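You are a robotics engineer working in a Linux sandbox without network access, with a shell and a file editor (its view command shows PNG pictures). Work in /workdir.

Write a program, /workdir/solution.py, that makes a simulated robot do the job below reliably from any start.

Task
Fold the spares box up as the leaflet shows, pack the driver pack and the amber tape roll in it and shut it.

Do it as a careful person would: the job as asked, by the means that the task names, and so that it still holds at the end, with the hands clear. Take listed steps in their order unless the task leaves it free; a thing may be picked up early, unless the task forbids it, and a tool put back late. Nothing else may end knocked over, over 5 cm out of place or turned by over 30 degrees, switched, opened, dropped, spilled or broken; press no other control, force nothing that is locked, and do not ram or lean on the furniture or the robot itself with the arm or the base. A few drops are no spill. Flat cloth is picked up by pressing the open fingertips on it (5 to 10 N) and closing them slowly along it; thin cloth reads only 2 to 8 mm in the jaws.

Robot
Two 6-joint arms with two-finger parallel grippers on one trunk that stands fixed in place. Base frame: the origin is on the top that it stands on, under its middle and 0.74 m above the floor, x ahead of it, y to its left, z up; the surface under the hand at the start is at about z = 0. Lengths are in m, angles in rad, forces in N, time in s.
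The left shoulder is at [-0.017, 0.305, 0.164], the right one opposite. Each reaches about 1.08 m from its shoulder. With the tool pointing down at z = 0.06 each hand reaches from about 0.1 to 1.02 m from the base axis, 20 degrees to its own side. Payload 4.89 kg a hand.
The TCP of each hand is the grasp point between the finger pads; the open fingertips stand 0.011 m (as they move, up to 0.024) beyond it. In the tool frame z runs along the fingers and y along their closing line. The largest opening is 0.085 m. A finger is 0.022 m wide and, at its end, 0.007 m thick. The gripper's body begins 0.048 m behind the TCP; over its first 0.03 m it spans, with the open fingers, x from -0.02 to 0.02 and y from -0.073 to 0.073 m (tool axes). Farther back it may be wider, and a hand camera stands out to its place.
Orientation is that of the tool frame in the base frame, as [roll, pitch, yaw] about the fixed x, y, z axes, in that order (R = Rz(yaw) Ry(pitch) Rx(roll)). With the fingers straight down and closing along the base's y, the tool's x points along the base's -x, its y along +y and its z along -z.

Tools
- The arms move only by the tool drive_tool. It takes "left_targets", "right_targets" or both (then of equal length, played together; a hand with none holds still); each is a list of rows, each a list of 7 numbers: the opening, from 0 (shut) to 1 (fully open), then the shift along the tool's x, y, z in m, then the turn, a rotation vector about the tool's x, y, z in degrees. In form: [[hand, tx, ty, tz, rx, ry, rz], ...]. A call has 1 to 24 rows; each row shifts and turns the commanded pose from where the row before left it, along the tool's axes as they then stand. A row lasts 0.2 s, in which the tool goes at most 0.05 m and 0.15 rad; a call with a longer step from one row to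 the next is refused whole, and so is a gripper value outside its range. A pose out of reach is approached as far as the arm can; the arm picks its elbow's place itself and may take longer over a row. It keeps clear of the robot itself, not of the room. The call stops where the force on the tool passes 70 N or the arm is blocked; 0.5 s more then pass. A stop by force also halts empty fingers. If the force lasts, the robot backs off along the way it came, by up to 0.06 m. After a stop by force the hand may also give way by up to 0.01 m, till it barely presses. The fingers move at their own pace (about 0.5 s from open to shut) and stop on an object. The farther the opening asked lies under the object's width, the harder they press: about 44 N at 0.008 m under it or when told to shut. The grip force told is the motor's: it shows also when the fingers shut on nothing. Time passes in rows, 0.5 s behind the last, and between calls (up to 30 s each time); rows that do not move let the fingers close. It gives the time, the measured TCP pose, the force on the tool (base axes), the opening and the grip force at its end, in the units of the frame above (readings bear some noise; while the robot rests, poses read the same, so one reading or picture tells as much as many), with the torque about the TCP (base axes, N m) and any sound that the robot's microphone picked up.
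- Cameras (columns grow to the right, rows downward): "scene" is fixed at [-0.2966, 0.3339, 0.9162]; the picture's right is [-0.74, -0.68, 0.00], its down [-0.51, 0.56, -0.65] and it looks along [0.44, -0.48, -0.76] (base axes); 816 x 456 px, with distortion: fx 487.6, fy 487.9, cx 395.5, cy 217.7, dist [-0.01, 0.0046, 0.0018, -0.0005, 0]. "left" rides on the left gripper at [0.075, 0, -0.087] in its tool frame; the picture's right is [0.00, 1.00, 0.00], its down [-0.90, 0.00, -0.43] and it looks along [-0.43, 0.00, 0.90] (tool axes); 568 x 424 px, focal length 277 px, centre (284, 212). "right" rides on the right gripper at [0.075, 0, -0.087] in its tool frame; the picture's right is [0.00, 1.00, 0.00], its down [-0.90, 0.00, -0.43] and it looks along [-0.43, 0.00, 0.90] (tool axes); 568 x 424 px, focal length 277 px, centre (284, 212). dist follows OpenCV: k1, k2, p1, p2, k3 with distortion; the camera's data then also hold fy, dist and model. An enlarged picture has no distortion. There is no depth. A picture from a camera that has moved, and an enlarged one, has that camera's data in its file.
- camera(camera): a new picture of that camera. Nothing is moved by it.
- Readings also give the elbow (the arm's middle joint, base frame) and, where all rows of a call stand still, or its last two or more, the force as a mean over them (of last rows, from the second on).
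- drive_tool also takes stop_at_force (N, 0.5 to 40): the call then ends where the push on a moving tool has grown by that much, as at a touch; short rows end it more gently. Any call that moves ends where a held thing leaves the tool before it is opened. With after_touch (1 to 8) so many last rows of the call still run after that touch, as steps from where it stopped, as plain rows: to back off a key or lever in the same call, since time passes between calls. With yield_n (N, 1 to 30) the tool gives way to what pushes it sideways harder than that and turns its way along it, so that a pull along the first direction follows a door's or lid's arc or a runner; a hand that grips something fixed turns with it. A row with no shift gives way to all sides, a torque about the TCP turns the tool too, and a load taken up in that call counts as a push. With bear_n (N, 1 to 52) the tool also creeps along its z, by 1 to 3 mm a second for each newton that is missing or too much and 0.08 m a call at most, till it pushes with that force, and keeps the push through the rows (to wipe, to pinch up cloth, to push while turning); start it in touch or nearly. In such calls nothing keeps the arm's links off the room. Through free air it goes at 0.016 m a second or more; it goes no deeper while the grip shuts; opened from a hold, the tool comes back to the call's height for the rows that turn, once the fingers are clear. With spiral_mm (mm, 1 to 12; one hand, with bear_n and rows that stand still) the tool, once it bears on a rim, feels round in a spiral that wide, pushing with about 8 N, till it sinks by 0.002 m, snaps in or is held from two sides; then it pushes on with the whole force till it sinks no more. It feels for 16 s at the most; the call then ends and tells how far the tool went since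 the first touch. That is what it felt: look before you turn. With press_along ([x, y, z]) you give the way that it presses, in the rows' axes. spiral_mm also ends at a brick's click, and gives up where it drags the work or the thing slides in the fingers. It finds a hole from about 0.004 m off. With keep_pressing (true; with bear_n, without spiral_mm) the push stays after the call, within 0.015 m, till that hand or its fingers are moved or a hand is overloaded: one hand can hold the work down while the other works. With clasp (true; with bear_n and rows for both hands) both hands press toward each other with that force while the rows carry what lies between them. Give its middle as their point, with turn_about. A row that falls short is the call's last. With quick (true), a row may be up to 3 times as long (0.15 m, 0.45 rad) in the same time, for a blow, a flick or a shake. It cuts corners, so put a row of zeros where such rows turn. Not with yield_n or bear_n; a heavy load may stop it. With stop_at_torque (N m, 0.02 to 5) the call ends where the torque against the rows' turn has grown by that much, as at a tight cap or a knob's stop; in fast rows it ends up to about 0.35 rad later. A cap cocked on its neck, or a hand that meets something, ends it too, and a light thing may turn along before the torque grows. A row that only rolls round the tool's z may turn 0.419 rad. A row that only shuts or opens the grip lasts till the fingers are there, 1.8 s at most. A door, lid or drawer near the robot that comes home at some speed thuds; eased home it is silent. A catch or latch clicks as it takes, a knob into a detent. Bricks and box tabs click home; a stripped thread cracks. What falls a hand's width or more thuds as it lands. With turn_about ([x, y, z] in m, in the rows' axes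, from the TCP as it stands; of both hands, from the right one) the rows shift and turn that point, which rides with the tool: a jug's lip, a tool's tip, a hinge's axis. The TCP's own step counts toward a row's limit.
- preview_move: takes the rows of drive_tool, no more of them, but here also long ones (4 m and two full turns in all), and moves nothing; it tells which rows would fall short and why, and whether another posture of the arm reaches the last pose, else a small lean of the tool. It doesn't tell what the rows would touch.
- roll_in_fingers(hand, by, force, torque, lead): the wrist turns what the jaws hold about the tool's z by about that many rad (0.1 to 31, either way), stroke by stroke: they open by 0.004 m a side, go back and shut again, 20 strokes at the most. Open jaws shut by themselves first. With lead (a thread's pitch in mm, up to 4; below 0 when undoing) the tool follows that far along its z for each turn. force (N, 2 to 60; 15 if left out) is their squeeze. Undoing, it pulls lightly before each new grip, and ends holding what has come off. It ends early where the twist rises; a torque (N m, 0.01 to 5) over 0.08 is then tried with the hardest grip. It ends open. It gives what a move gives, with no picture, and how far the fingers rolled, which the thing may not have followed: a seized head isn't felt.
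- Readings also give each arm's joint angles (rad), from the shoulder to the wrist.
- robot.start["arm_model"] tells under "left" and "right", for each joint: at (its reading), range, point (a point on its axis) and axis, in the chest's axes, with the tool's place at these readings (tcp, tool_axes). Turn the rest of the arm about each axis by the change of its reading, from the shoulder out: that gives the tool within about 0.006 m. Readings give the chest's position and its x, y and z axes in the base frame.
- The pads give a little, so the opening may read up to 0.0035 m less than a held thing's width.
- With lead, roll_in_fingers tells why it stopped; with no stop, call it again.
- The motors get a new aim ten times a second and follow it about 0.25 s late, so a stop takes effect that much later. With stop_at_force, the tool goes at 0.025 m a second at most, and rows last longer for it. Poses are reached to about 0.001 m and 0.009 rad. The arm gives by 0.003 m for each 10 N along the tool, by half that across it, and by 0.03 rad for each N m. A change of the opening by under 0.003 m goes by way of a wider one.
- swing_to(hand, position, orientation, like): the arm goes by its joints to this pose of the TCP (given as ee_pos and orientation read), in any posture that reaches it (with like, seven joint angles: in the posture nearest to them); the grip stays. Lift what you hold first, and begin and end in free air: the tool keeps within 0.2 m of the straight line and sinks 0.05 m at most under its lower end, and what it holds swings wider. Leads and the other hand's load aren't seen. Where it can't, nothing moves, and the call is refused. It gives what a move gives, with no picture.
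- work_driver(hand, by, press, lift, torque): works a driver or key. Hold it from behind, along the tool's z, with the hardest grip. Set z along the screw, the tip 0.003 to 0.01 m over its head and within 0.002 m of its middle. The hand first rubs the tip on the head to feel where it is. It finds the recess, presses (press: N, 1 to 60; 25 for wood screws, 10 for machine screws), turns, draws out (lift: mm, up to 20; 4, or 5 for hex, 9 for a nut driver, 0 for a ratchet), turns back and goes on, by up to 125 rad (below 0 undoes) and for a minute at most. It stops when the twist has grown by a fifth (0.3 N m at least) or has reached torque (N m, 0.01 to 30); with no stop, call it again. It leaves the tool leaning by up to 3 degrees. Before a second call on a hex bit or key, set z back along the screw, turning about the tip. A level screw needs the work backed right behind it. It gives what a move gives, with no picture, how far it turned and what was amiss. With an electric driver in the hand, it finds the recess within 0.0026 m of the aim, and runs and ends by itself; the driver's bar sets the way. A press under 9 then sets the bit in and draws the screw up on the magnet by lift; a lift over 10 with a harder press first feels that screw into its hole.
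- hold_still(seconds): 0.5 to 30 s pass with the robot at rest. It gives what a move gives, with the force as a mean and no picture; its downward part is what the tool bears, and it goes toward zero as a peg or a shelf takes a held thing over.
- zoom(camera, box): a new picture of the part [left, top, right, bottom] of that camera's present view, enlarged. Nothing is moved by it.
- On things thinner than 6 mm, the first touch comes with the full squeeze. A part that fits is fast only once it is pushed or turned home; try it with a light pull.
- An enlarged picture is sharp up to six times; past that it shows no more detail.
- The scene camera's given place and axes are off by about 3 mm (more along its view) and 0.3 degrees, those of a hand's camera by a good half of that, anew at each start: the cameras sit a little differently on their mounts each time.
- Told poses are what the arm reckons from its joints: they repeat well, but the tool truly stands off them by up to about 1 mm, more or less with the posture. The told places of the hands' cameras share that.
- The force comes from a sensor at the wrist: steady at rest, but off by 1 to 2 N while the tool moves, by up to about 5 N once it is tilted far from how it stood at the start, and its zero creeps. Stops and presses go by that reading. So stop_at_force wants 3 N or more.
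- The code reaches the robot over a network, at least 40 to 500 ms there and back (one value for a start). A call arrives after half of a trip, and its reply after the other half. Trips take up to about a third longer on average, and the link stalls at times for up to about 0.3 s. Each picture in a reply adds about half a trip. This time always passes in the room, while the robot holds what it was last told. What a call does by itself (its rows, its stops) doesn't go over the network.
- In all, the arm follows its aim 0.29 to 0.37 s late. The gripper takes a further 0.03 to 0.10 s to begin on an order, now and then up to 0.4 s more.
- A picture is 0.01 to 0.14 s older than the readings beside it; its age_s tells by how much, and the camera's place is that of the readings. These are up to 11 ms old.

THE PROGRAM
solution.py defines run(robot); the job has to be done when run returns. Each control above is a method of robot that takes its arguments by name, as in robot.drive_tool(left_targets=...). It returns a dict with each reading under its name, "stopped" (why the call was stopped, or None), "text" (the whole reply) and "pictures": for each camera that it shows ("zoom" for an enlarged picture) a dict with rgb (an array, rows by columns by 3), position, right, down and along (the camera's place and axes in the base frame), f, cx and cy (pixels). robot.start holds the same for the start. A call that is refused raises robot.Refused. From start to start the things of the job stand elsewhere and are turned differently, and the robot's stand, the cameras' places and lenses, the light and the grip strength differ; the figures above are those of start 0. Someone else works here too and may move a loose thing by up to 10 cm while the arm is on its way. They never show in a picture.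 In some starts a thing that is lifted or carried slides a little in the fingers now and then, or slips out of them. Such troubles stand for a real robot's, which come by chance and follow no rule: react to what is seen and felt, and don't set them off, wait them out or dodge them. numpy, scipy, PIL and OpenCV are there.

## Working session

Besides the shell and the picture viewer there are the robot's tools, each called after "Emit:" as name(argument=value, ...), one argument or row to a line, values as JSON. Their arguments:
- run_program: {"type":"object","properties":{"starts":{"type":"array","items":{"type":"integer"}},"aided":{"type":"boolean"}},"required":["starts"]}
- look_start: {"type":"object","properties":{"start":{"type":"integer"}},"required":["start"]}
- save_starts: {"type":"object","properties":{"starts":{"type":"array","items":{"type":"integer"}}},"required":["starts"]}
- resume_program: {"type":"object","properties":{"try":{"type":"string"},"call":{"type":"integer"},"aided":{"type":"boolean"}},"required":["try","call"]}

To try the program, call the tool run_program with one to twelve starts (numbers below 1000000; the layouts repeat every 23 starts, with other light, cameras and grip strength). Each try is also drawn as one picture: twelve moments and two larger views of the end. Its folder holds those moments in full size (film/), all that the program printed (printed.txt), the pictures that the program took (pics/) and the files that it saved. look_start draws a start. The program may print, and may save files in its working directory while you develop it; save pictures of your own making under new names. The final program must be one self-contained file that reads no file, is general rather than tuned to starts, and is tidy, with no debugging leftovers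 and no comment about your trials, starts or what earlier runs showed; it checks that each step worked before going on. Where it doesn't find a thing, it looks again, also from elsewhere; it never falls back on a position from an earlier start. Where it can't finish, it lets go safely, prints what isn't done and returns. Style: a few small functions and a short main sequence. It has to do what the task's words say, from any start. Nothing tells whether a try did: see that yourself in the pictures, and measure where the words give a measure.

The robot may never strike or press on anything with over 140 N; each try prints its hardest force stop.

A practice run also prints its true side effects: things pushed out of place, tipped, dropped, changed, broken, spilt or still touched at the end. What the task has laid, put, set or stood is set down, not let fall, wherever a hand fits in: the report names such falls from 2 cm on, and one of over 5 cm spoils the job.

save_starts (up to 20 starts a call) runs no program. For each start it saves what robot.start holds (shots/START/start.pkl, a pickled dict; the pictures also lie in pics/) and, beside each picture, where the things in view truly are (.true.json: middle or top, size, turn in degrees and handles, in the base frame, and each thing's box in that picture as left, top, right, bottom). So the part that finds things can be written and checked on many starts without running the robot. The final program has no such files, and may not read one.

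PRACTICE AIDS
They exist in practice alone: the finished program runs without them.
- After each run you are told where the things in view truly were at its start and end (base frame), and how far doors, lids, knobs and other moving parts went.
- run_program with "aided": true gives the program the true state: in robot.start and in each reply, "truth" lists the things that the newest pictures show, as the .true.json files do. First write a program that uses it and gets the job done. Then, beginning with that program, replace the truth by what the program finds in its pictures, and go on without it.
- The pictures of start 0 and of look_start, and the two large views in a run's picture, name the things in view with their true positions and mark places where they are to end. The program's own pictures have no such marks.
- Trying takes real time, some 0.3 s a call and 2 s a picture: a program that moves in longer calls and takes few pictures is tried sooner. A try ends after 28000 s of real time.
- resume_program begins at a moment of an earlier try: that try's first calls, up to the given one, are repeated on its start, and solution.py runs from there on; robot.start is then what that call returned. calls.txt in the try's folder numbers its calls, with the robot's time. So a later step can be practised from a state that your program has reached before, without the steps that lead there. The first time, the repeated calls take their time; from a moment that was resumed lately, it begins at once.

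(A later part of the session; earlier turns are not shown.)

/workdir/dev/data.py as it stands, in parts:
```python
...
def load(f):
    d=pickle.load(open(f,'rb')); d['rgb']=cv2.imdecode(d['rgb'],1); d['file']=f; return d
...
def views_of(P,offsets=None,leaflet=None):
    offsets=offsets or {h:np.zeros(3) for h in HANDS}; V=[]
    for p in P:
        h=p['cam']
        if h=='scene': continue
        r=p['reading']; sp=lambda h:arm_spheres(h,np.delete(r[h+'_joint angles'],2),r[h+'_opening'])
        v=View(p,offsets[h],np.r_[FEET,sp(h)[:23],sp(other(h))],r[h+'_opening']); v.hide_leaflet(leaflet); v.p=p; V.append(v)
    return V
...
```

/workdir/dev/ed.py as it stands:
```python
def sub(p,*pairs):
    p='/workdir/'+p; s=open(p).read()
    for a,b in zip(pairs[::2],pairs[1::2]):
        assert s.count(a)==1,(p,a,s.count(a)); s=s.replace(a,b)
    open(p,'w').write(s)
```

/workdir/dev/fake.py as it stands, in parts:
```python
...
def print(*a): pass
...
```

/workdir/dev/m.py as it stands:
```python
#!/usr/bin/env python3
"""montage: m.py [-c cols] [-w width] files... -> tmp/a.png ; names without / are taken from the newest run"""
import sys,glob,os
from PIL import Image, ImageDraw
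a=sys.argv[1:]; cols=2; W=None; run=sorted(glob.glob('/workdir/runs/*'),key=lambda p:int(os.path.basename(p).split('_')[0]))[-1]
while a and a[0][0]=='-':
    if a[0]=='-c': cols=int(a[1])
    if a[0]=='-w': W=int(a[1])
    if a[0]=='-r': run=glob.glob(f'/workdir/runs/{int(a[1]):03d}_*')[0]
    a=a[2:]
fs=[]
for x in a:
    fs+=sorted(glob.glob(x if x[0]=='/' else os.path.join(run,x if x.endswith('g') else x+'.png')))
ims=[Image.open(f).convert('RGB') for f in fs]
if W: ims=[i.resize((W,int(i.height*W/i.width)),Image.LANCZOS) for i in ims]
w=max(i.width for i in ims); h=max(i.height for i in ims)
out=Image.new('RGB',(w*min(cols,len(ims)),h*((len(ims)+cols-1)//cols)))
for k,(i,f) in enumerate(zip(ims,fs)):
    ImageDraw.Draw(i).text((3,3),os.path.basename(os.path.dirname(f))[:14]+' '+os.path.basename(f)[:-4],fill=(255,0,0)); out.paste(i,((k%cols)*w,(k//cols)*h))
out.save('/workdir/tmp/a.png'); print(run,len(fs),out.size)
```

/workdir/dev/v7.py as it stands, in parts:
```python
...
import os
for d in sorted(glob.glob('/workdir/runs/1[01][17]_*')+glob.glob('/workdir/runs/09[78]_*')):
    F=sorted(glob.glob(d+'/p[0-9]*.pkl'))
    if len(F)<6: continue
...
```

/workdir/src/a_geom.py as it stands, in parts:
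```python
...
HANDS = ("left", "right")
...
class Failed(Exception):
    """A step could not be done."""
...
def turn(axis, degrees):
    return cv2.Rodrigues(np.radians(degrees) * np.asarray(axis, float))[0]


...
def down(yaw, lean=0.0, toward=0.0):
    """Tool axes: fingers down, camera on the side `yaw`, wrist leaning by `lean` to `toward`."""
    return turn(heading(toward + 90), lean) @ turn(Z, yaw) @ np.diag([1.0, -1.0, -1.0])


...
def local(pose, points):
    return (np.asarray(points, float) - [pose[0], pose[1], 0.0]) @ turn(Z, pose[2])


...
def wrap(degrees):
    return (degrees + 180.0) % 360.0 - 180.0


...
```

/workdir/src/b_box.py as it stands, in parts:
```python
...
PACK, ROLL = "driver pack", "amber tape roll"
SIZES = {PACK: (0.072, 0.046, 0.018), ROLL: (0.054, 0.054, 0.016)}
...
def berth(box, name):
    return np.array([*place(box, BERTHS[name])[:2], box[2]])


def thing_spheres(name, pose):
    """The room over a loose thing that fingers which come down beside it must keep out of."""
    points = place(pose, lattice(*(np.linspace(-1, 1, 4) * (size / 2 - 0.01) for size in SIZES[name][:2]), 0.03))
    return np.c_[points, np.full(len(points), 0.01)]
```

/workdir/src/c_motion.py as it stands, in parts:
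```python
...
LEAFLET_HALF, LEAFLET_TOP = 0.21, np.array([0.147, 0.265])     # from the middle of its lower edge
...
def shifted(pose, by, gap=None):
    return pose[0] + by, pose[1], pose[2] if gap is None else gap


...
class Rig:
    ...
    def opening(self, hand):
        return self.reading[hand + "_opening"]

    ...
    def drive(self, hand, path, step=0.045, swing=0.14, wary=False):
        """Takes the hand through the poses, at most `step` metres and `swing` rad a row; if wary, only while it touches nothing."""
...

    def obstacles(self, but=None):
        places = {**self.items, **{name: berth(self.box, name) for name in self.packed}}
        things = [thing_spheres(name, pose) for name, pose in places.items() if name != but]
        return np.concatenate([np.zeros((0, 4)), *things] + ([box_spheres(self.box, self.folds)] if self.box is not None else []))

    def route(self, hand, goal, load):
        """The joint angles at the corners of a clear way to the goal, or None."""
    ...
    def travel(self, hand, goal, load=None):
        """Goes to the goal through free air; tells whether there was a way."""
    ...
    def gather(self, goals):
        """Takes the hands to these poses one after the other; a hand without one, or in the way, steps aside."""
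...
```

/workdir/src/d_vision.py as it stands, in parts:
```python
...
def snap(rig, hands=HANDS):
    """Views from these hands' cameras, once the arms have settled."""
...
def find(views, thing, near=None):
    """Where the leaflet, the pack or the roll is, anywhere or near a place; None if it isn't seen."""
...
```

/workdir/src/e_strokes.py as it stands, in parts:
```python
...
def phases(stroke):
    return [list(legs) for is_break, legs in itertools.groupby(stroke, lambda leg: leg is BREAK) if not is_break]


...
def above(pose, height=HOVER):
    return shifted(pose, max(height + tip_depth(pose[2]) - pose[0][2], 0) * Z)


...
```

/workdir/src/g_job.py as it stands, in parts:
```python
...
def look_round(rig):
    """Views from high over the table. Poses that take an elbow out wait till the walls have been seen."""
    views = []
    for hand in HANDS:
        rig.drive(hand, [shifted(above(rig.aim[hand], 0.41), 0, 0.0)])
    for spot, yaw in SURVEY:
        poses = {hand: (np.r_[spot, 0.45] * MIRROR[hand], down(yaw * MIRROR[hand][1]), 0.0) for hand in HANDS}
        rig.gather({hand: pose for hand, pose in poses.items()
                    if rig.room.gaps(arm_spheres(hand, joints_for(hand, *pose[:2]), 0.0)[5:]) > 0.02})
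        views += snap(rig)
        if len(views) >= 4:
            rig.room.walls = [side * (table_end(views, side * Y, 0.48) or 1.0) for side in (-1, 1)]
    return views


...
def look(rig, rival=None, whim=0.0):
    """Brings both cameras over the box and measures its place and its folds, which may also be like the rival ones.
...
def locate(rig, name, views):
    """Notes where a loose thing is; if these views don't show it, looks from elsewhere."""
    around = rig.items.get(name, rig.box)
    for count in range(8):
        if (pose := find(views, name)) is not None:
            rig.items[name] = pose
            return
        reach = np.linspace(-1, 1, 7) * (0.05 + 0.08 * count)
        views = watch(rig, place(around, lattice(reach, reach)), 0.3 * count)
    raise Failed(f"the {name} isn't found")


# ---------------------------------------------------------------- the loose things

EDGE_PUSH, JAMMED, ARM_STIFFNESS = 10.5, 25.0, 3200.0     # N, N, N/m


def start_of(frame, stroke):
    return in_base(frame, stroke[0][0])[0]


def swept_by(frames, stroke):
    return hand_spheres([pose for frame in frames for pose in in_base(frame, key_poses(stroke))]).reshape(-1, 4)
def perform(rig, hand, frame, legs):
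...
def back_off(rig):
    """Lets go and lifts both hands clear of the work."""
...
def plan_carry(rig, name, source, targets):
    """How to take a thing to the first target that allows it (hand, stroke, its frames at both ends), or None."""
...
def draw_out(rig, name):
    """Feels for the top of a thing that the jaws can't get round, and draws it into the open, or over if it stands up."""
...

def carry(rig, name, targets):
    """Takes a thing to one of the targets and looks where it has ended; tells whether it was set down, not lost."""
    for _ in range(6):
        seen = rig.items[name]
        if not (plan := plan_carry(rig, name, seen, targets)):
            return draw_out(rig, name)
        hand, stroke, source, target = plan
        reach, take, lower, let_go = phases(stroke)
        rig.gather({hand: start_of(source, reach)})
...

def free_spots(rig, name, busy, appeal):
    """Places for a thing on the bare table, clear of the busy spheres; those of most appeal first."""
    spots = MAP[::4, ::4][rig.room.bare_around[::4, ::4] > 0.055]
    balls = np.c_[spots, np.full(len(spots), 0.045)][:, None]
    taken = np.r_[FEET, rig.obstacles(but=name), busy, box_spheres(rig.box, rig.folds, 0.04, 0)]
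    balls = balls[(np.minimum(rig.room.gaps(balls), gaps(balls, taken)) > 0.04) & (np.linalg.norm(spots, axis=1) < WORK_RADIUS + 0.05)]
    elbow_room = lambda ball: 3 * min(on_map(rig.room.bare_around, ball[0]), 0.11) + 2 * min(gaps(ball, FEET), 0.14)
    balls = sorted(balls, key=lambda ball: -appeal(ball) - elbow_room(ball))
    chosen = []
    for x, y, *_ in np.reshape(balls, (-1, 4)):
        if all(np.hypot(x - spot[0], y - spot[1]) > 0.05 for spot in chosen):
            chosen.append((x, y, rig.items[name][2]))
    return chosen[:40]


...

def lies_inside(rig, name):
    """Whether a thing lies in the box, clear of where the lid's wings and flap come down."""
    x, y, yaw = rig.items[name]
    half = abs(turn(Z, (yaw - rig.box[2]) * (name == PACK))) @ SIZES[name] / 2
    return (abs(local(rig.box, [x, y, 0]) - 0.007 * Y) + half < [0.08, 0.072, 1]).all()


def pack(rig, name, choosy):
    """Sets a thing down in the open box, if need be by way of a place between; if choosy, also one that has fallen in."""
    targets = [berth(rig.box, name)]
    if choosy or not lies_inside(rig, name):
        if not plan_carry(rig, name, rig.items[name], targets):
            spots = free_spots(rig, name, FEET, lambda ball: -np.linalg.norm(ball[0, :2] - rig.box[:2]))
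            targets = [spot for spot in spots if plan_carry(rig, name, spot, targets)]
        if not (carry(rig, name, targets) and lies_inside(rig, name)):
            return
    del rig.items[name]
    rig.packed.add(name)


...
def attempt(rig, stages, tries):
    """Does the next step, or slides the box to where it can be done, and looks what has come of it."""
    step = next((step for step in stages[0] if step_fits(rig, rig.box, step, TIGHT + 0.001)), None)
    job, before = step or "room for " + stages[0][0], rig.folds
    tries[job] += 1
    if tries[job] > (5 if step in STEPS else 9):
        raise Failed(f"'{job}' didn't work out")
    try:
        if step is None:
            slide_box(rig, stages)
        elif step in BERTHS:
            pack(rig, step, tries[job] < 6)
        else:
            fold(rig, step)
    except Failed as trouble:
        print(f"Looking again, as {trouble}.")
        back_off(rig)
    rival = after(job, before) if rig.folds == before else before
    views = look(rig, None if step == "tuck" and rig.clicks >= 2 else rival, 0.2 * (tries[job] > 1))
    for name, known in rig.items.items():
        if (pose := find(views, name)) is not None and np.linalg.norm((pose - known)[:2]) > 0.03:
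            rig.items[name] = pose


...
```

View /workdir/tmp/a.png

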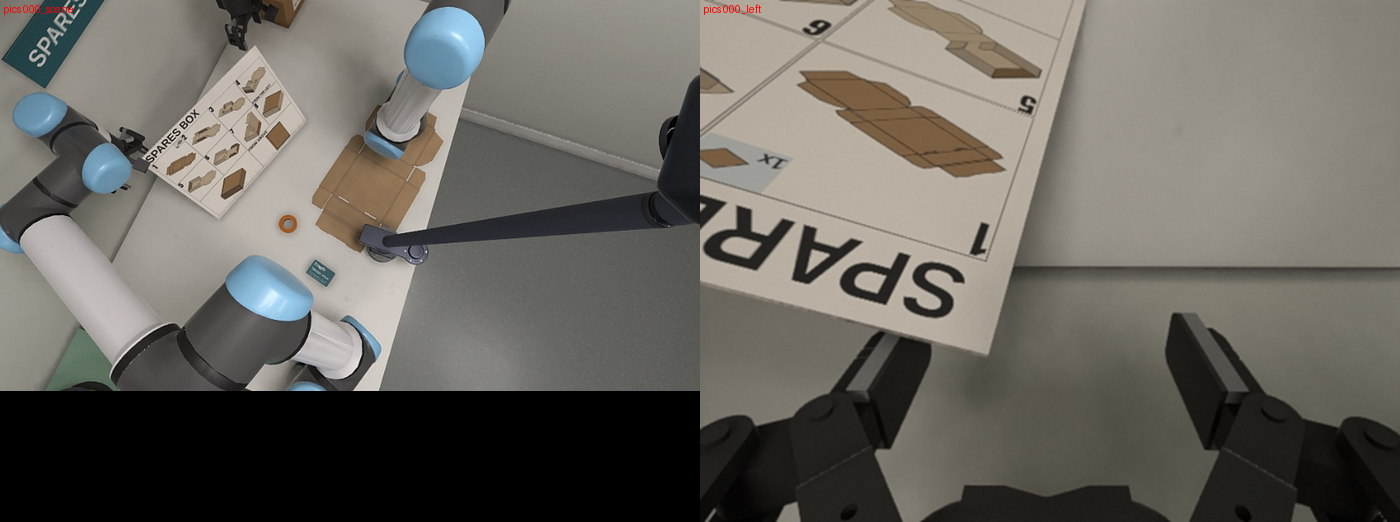

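```bash
cd /workdir/dev && python3 - <<'E'
from ed import sub
sub('src/g_job.py','''    for hand in HANDS:
        rig.drive(hand, [shifted(above(rig.aim[hand], 0.41), 0, 0.0)])
''','''    for hand in HANDS:
        rig.drive(hand, [above(rig.aim[hand], LEAFLET_TOP[1] + 0.03)], 0.008)
        rig.drive(hand, [shifted(above(rig.aim[hand], 0.41), 0, 0.0)])
''')
E
cd ..; ls tmp old pics | head -60; find runs -name "*zoom*.png" | head; grep -l Refused runs/*/log.txt runs/*/printed.txt | head
```

```text
old:
dev
src1

pics:

tmp:
a.png
fake.log
k.py
layouts.png
o.py
ov.py
ov0.png
ov1.png
ov2.png
ov3.png
pv.pkl
r1.txt
r2.txt
rig0_0.pkl
rig0_2.pkl
rig18_0.pkl
rig18_1.pkl
rig18_2.pkl
rig1_0.pkl
rig1_11.pkl
rig2_11.pkl
rig8_0.pkl
runs/022_start4/pics/170_zoom.png
runs/042_start4/pics/433_zoom.png
runs/042_start4/pics/427_zoom.png
runs/042_start4/pics/455_zoom.png
runs/033_start4/pics/273_zoom.png
runs/033_start4/pics/347_zoom.png
runs/063_start4/pics/478_zoom.png
runs/030_start4/pics/339_zoom.png
runs/016_start4/pics/148_zoom.png
runs/016_start4/pics/143_zoom.png
runs/004_start2/printed.txt
```

```bash
cd /workdir; ls runs/00[1-5]*/ runs/00[1-5]*/pics | grep -i "zoom\|leaf\|:" | head -30
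```

```text
runs/002_start1/:
runs/002_start1/pics:
runs/004_start2/:
runs/004_start2/pics:
001_zoom.json
001_zoom.png
002_zoom.json
002_zoom.png
003_zoom.json
003_zoom.png
004_zoom.json
004_zoom.png
runs/005_start4/:
runs/005_start4/pics:
```

```bash
cd /workdir; python3 dev/m.py -c 2 -w 800 "/workdir/runs/004_start2/pics/00[1-4]_zoom.png"
```

```text
/workdir/runs/112_start71 4 (1600, 888)
```

View /workdir/tmp/a.png

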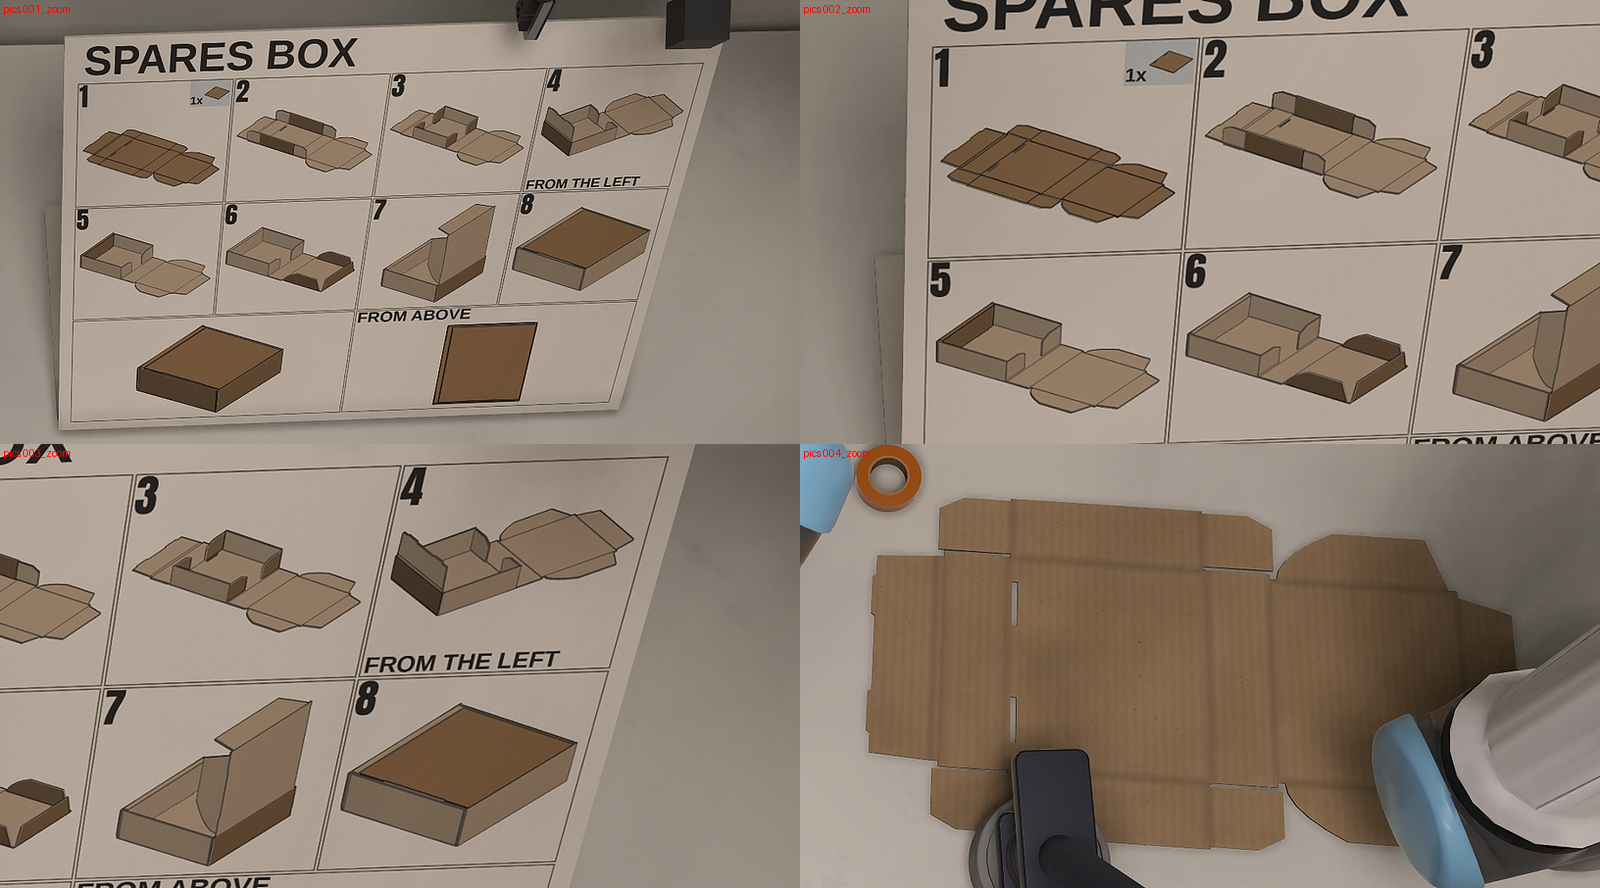

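```bash
cd /workdir/dev && cat > v8.py <<'E'
from data import *
import os,re
for d in sorted(glob.glob('/workdir/runs/1[01][17]_*')+glob.glob('/workdir/runs/09[78]_*')):
    F=sorted(glob.glob(d+'/p[0-9]*.pkl')); log=open(d+'/log.txt').read()
    if '# loosen' not in log: continue
    out=os.path.basename(d)
    for m in re.finditer(r'<t=\d+ p(\d+) (\S+),(\S+),(\S+) n=(\d+)',log[log.index('# loosen'):]):
        i,n=int(m[1]),int(m[5]); P=[load(f) for f in F[i-n+1:i+1]]; p=P[-1]; box=np.array([float(m[k]) for k in (2,3,4)])
        V=views_of(P,p['offsets'],p['leaflet']); out+=' |'+p['tag'][:2]
        for name in SIZES:
            if name in p['items']: continue
            pose=find(V,name); out+=' -' if pose is None else ' %d'%(1000*np.linalg.norm((pose-berth(box,name))[:2]))
    print(out)
E
python3 v8.py
```

```text
097_start10 |lo |ca 4 |ca 1 2 |sh - -
097_start11 |lo |ca 8 |ca 5 3 |sh - -
097_start12 |lo |ca 5 |ca 3 0 |sh - -
097_start17 |lo |ca 0 |ca 6 0 |sh - -
097_start24 |lo |ca 2 |ca 1 |ca 3 2 |sl 1 1 |sh - -
097_start3 |lo |ca 3 |ca 3 0 |sh - -
097_start6 |lo |ca 1 |ca 2 1 |sh - -
097_start8 |lo |ca 2 |ca 2 3 |sh - -
098_start18 |lo |ca 5 |ca 8 |ca 6 2 |sh - -
098_start23 |lo |ca 3 |ca 3 4 |sl 2 5 |sh - -
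098_start32 |lo |ca 3 |ca 4 3 |sh - -
098_start36 |lo |ca 5 |ca 0 0 |sh - -
098_start39 |lo |ca |ca |ca |ca |ca
098_start44 |lo |ca |ca 3 |ca 2 2 |sh - -
107_start1 |lo |ca 1 |ca 2 1 |sl 0 2 |sh - -
107_start28 |lo |ca 3 |ca 3 |ca 3 |ca 3 |ca 3 |ca 3
107_start39 |lo |ca 2 |ca 3 1 |sh - -
107_start48 |lo |ca 0 |ca 0 1 |sh - -
107_start49 |lo |ca 1 |ca 1 0 |sh - -
107_start50 |lo |ca 2 |ca 0 |ca 2 |ca 3 0 |sh - -
107_start53 |lo |ca |ca |ca 3 |ca 3 1 |sh - -
107_start60 |lo |ca |ca 6 |ca 5 2 |sh - -
107_start61 |lo |ca 2 |ca 3 |ca 1 1 |sh - -
107_start65 |lo |ca 3 |ca 4 1 |sh - -
111_start69 |lo |ca |ca 3 |ca 1 1 |sl 2 2 |sh - -
111_start70 |lo |ca 0 |sl 0 |ca 4 6 |sl 4 1 |sh - -
111_start71 |lo |ca 1 |ca 1 1 |sh - -
111_start72 |lo |ca |ca 3 |sl 1 |ca 2 |ca 0 0 |sh - -
111_start73 |lo |ca 2 |ca 2 2 |sh - -
111_start74 |lo |ca 4 |ca 4 1 |sl 6 1 |sh - - |sh - - |sh - -
111_start75 |lo |ca 6 |ca 3 |ca 2 1 |sh - -
111_start76 |lo |ca 3 |ca 2 1 |sh - -
111_start77 |lo |ca 4 |ca 5 3 |sh - -
111_start78 |lo |ca 1 |ca 0 2 |sh - -
111_start79 |lo |ca 9 |ca 8 1 |sh - -
111_start80 |lo |ca 2 |ca 1 1 |sh - -
```

```bash
cd /workdir/dev && python3 - <<'E'
from ed import sub
sub('src/c_motion.py','''    def obstacles(self, but=None):
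        places = {**self.items, **{name: berth(self.box, name) for name in self.packed}}
        things = [thing_spheres(name, pose) for name, pose in places.items() if name != but]
''','''    def places(self):
        return {**self.items, **{name: berth(self.box, name) for name in self.packed}}

    def obstacles(self, but=None):
        things = [thing_spheres(name, pose) for name, pose in self.places().items() if name != but]
''')
s=open('/workdir/src/g_job.py').read()
a=s.index('def carry('); b=s.index('def free_spots')
s=s[:a]+'''def line_up(rig, name, targets):
    """Brings an open hand over a thing, till it sees it there: like plan_carry, with the thing's place as last seen."""
    for _ in range(6):
        seen = rig.items[name]
        if not (plan := plan_carry(rig, name, seen, targets)):
            break
        hand, stroke, source, target = plan
        reach, _, lower, _ = phases(stroke)
        rig.gather({hand: start_of(source, reach)})
        if not rig.route(hand, start_of(target, lower), name):
            targets = [spot for spot in targets if np.linalg.norm((spot - target)[:2]) > 0.1] or targets
            continue
        locate(rig, name, snap(rig, [hand]))
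        off = rig.items[name] - seen
        off[2] = wrap(2 * off[2]) / 2 if name == PACK else 0
        if np.linalg.norm(off * [1, 1, 0.001]) < 0.01 and np.allclose(rig.aim[hand][0], start_of(source, reach)[0], atol=0.003):
            return hand, stroke, source + off, target
    return None


def carry(rig, name, targets):
    """Takes a thing to one of the targets and looks where it has ended; tells whether it was set down, not lost."""
    if not (plan := line_up(rig, name, targets)):
        draw_out(rig, name)
        return False
    hand, stroke, source, target = plan
    reach, take, lower, let_go = phases(stroke)
    perform(rig, hand, source, reach + take)
    misgripped = min(abs(rig.opening(hand) - width) for width in SIZES[name][:2]) > 0.008
    if misgripped or not rig.travel(hand, start_of(target, lower), load=name):
        target = source
    if rig.opening(hand) > 0.006:
        rig.items[name] = target
        perform(rig, hand, target, lower)
    if set_down := rig.opening(hand) > 0.006:
        perform(rig, hand, target, let_go)
    else:
        back_off(rig)
    locate(rig, name, snap(rig, [hand]))
    return set_down


'''+s[b:]
open('/workdir/src/g_job.py','w').write(s)
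sub('src/g_job.py','''def lies_inside(rig, name):
    """Whether a thing lies in the box, clear of where the lid's wings and flap come down."""
    x, y, yaw = rig.items[name]
    half = abs(turn(Z, (yaw - rig.box[2]) * (name == PACK))) @ SIZES[name] / 2
    return (abs(local(rig.box, [x, y, 0]) - 0.007 * Y) + half < [0.08, 0.072, 1]).all()


''','',
'if choosy or not lies_inside(rig, name):','if choosy or not lies_inside(rig.box, name, rig.items[name]):',
'and lies_inside(rig, name)):','and lies_inside(rig.box, name, rig.items[name])):',
'''    views = look(rig, None if step == "tuck" and rig.clicks >= 2 else rival, 0.2 * (tries[job] > 1))
    for name, known in rig.items.items():
        if (pose := find(views, name)) is not None and np.linalg.norm((pose - known)[:2]) > 0.03:
            rig.items[name] = pose
''','''    follow(rig, look(rig, None if step == "tuck" and rig.clicks >= 2 else rival, 0.2 * (tries[job] > 1)))
''','''    raise Failed(f"the {name} isn't found")
''','''    raise Failed(f"the {name} isn't found")


def follow(rig, views):
    """Notes things that aren't where they were; a packed one that lies badly has to be packed again."""
    for name, known in rig.places().items():
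        pose = find(views, name)
        if pose is None or name in rig.packed and lies_inside(rig.box, name, pose):
            continue
        if np.linalg.norm((pose - known)[:2]) > 0.03:
            rig.items[name] = pose
            rig.packed.discard(name)
''','''    except Failed as trouble:
        print(f"Looking''','''    except (Failed, rig.robot.Refused) as trouble:
        print(f"Looking''')
sub('src/b_box.py','''def thing_spheres(''','''def lies_inside(box, name, pose):
    """Whether a thing lies in the box, clear of where the lid's wings and flap come down."""
    half = abs(turn(Z, (pose[2] - box[2]) * (name == PACK))) @ SIZES[name] / 2
    return (abs(local(box, [*pose[:2], 0]) - 0.007 * Y) + half < [0.08, 0.072, 1]).all()


def thing_spheres(''')
E
cd ..; dev/b spy
```

```text
(no output)
```

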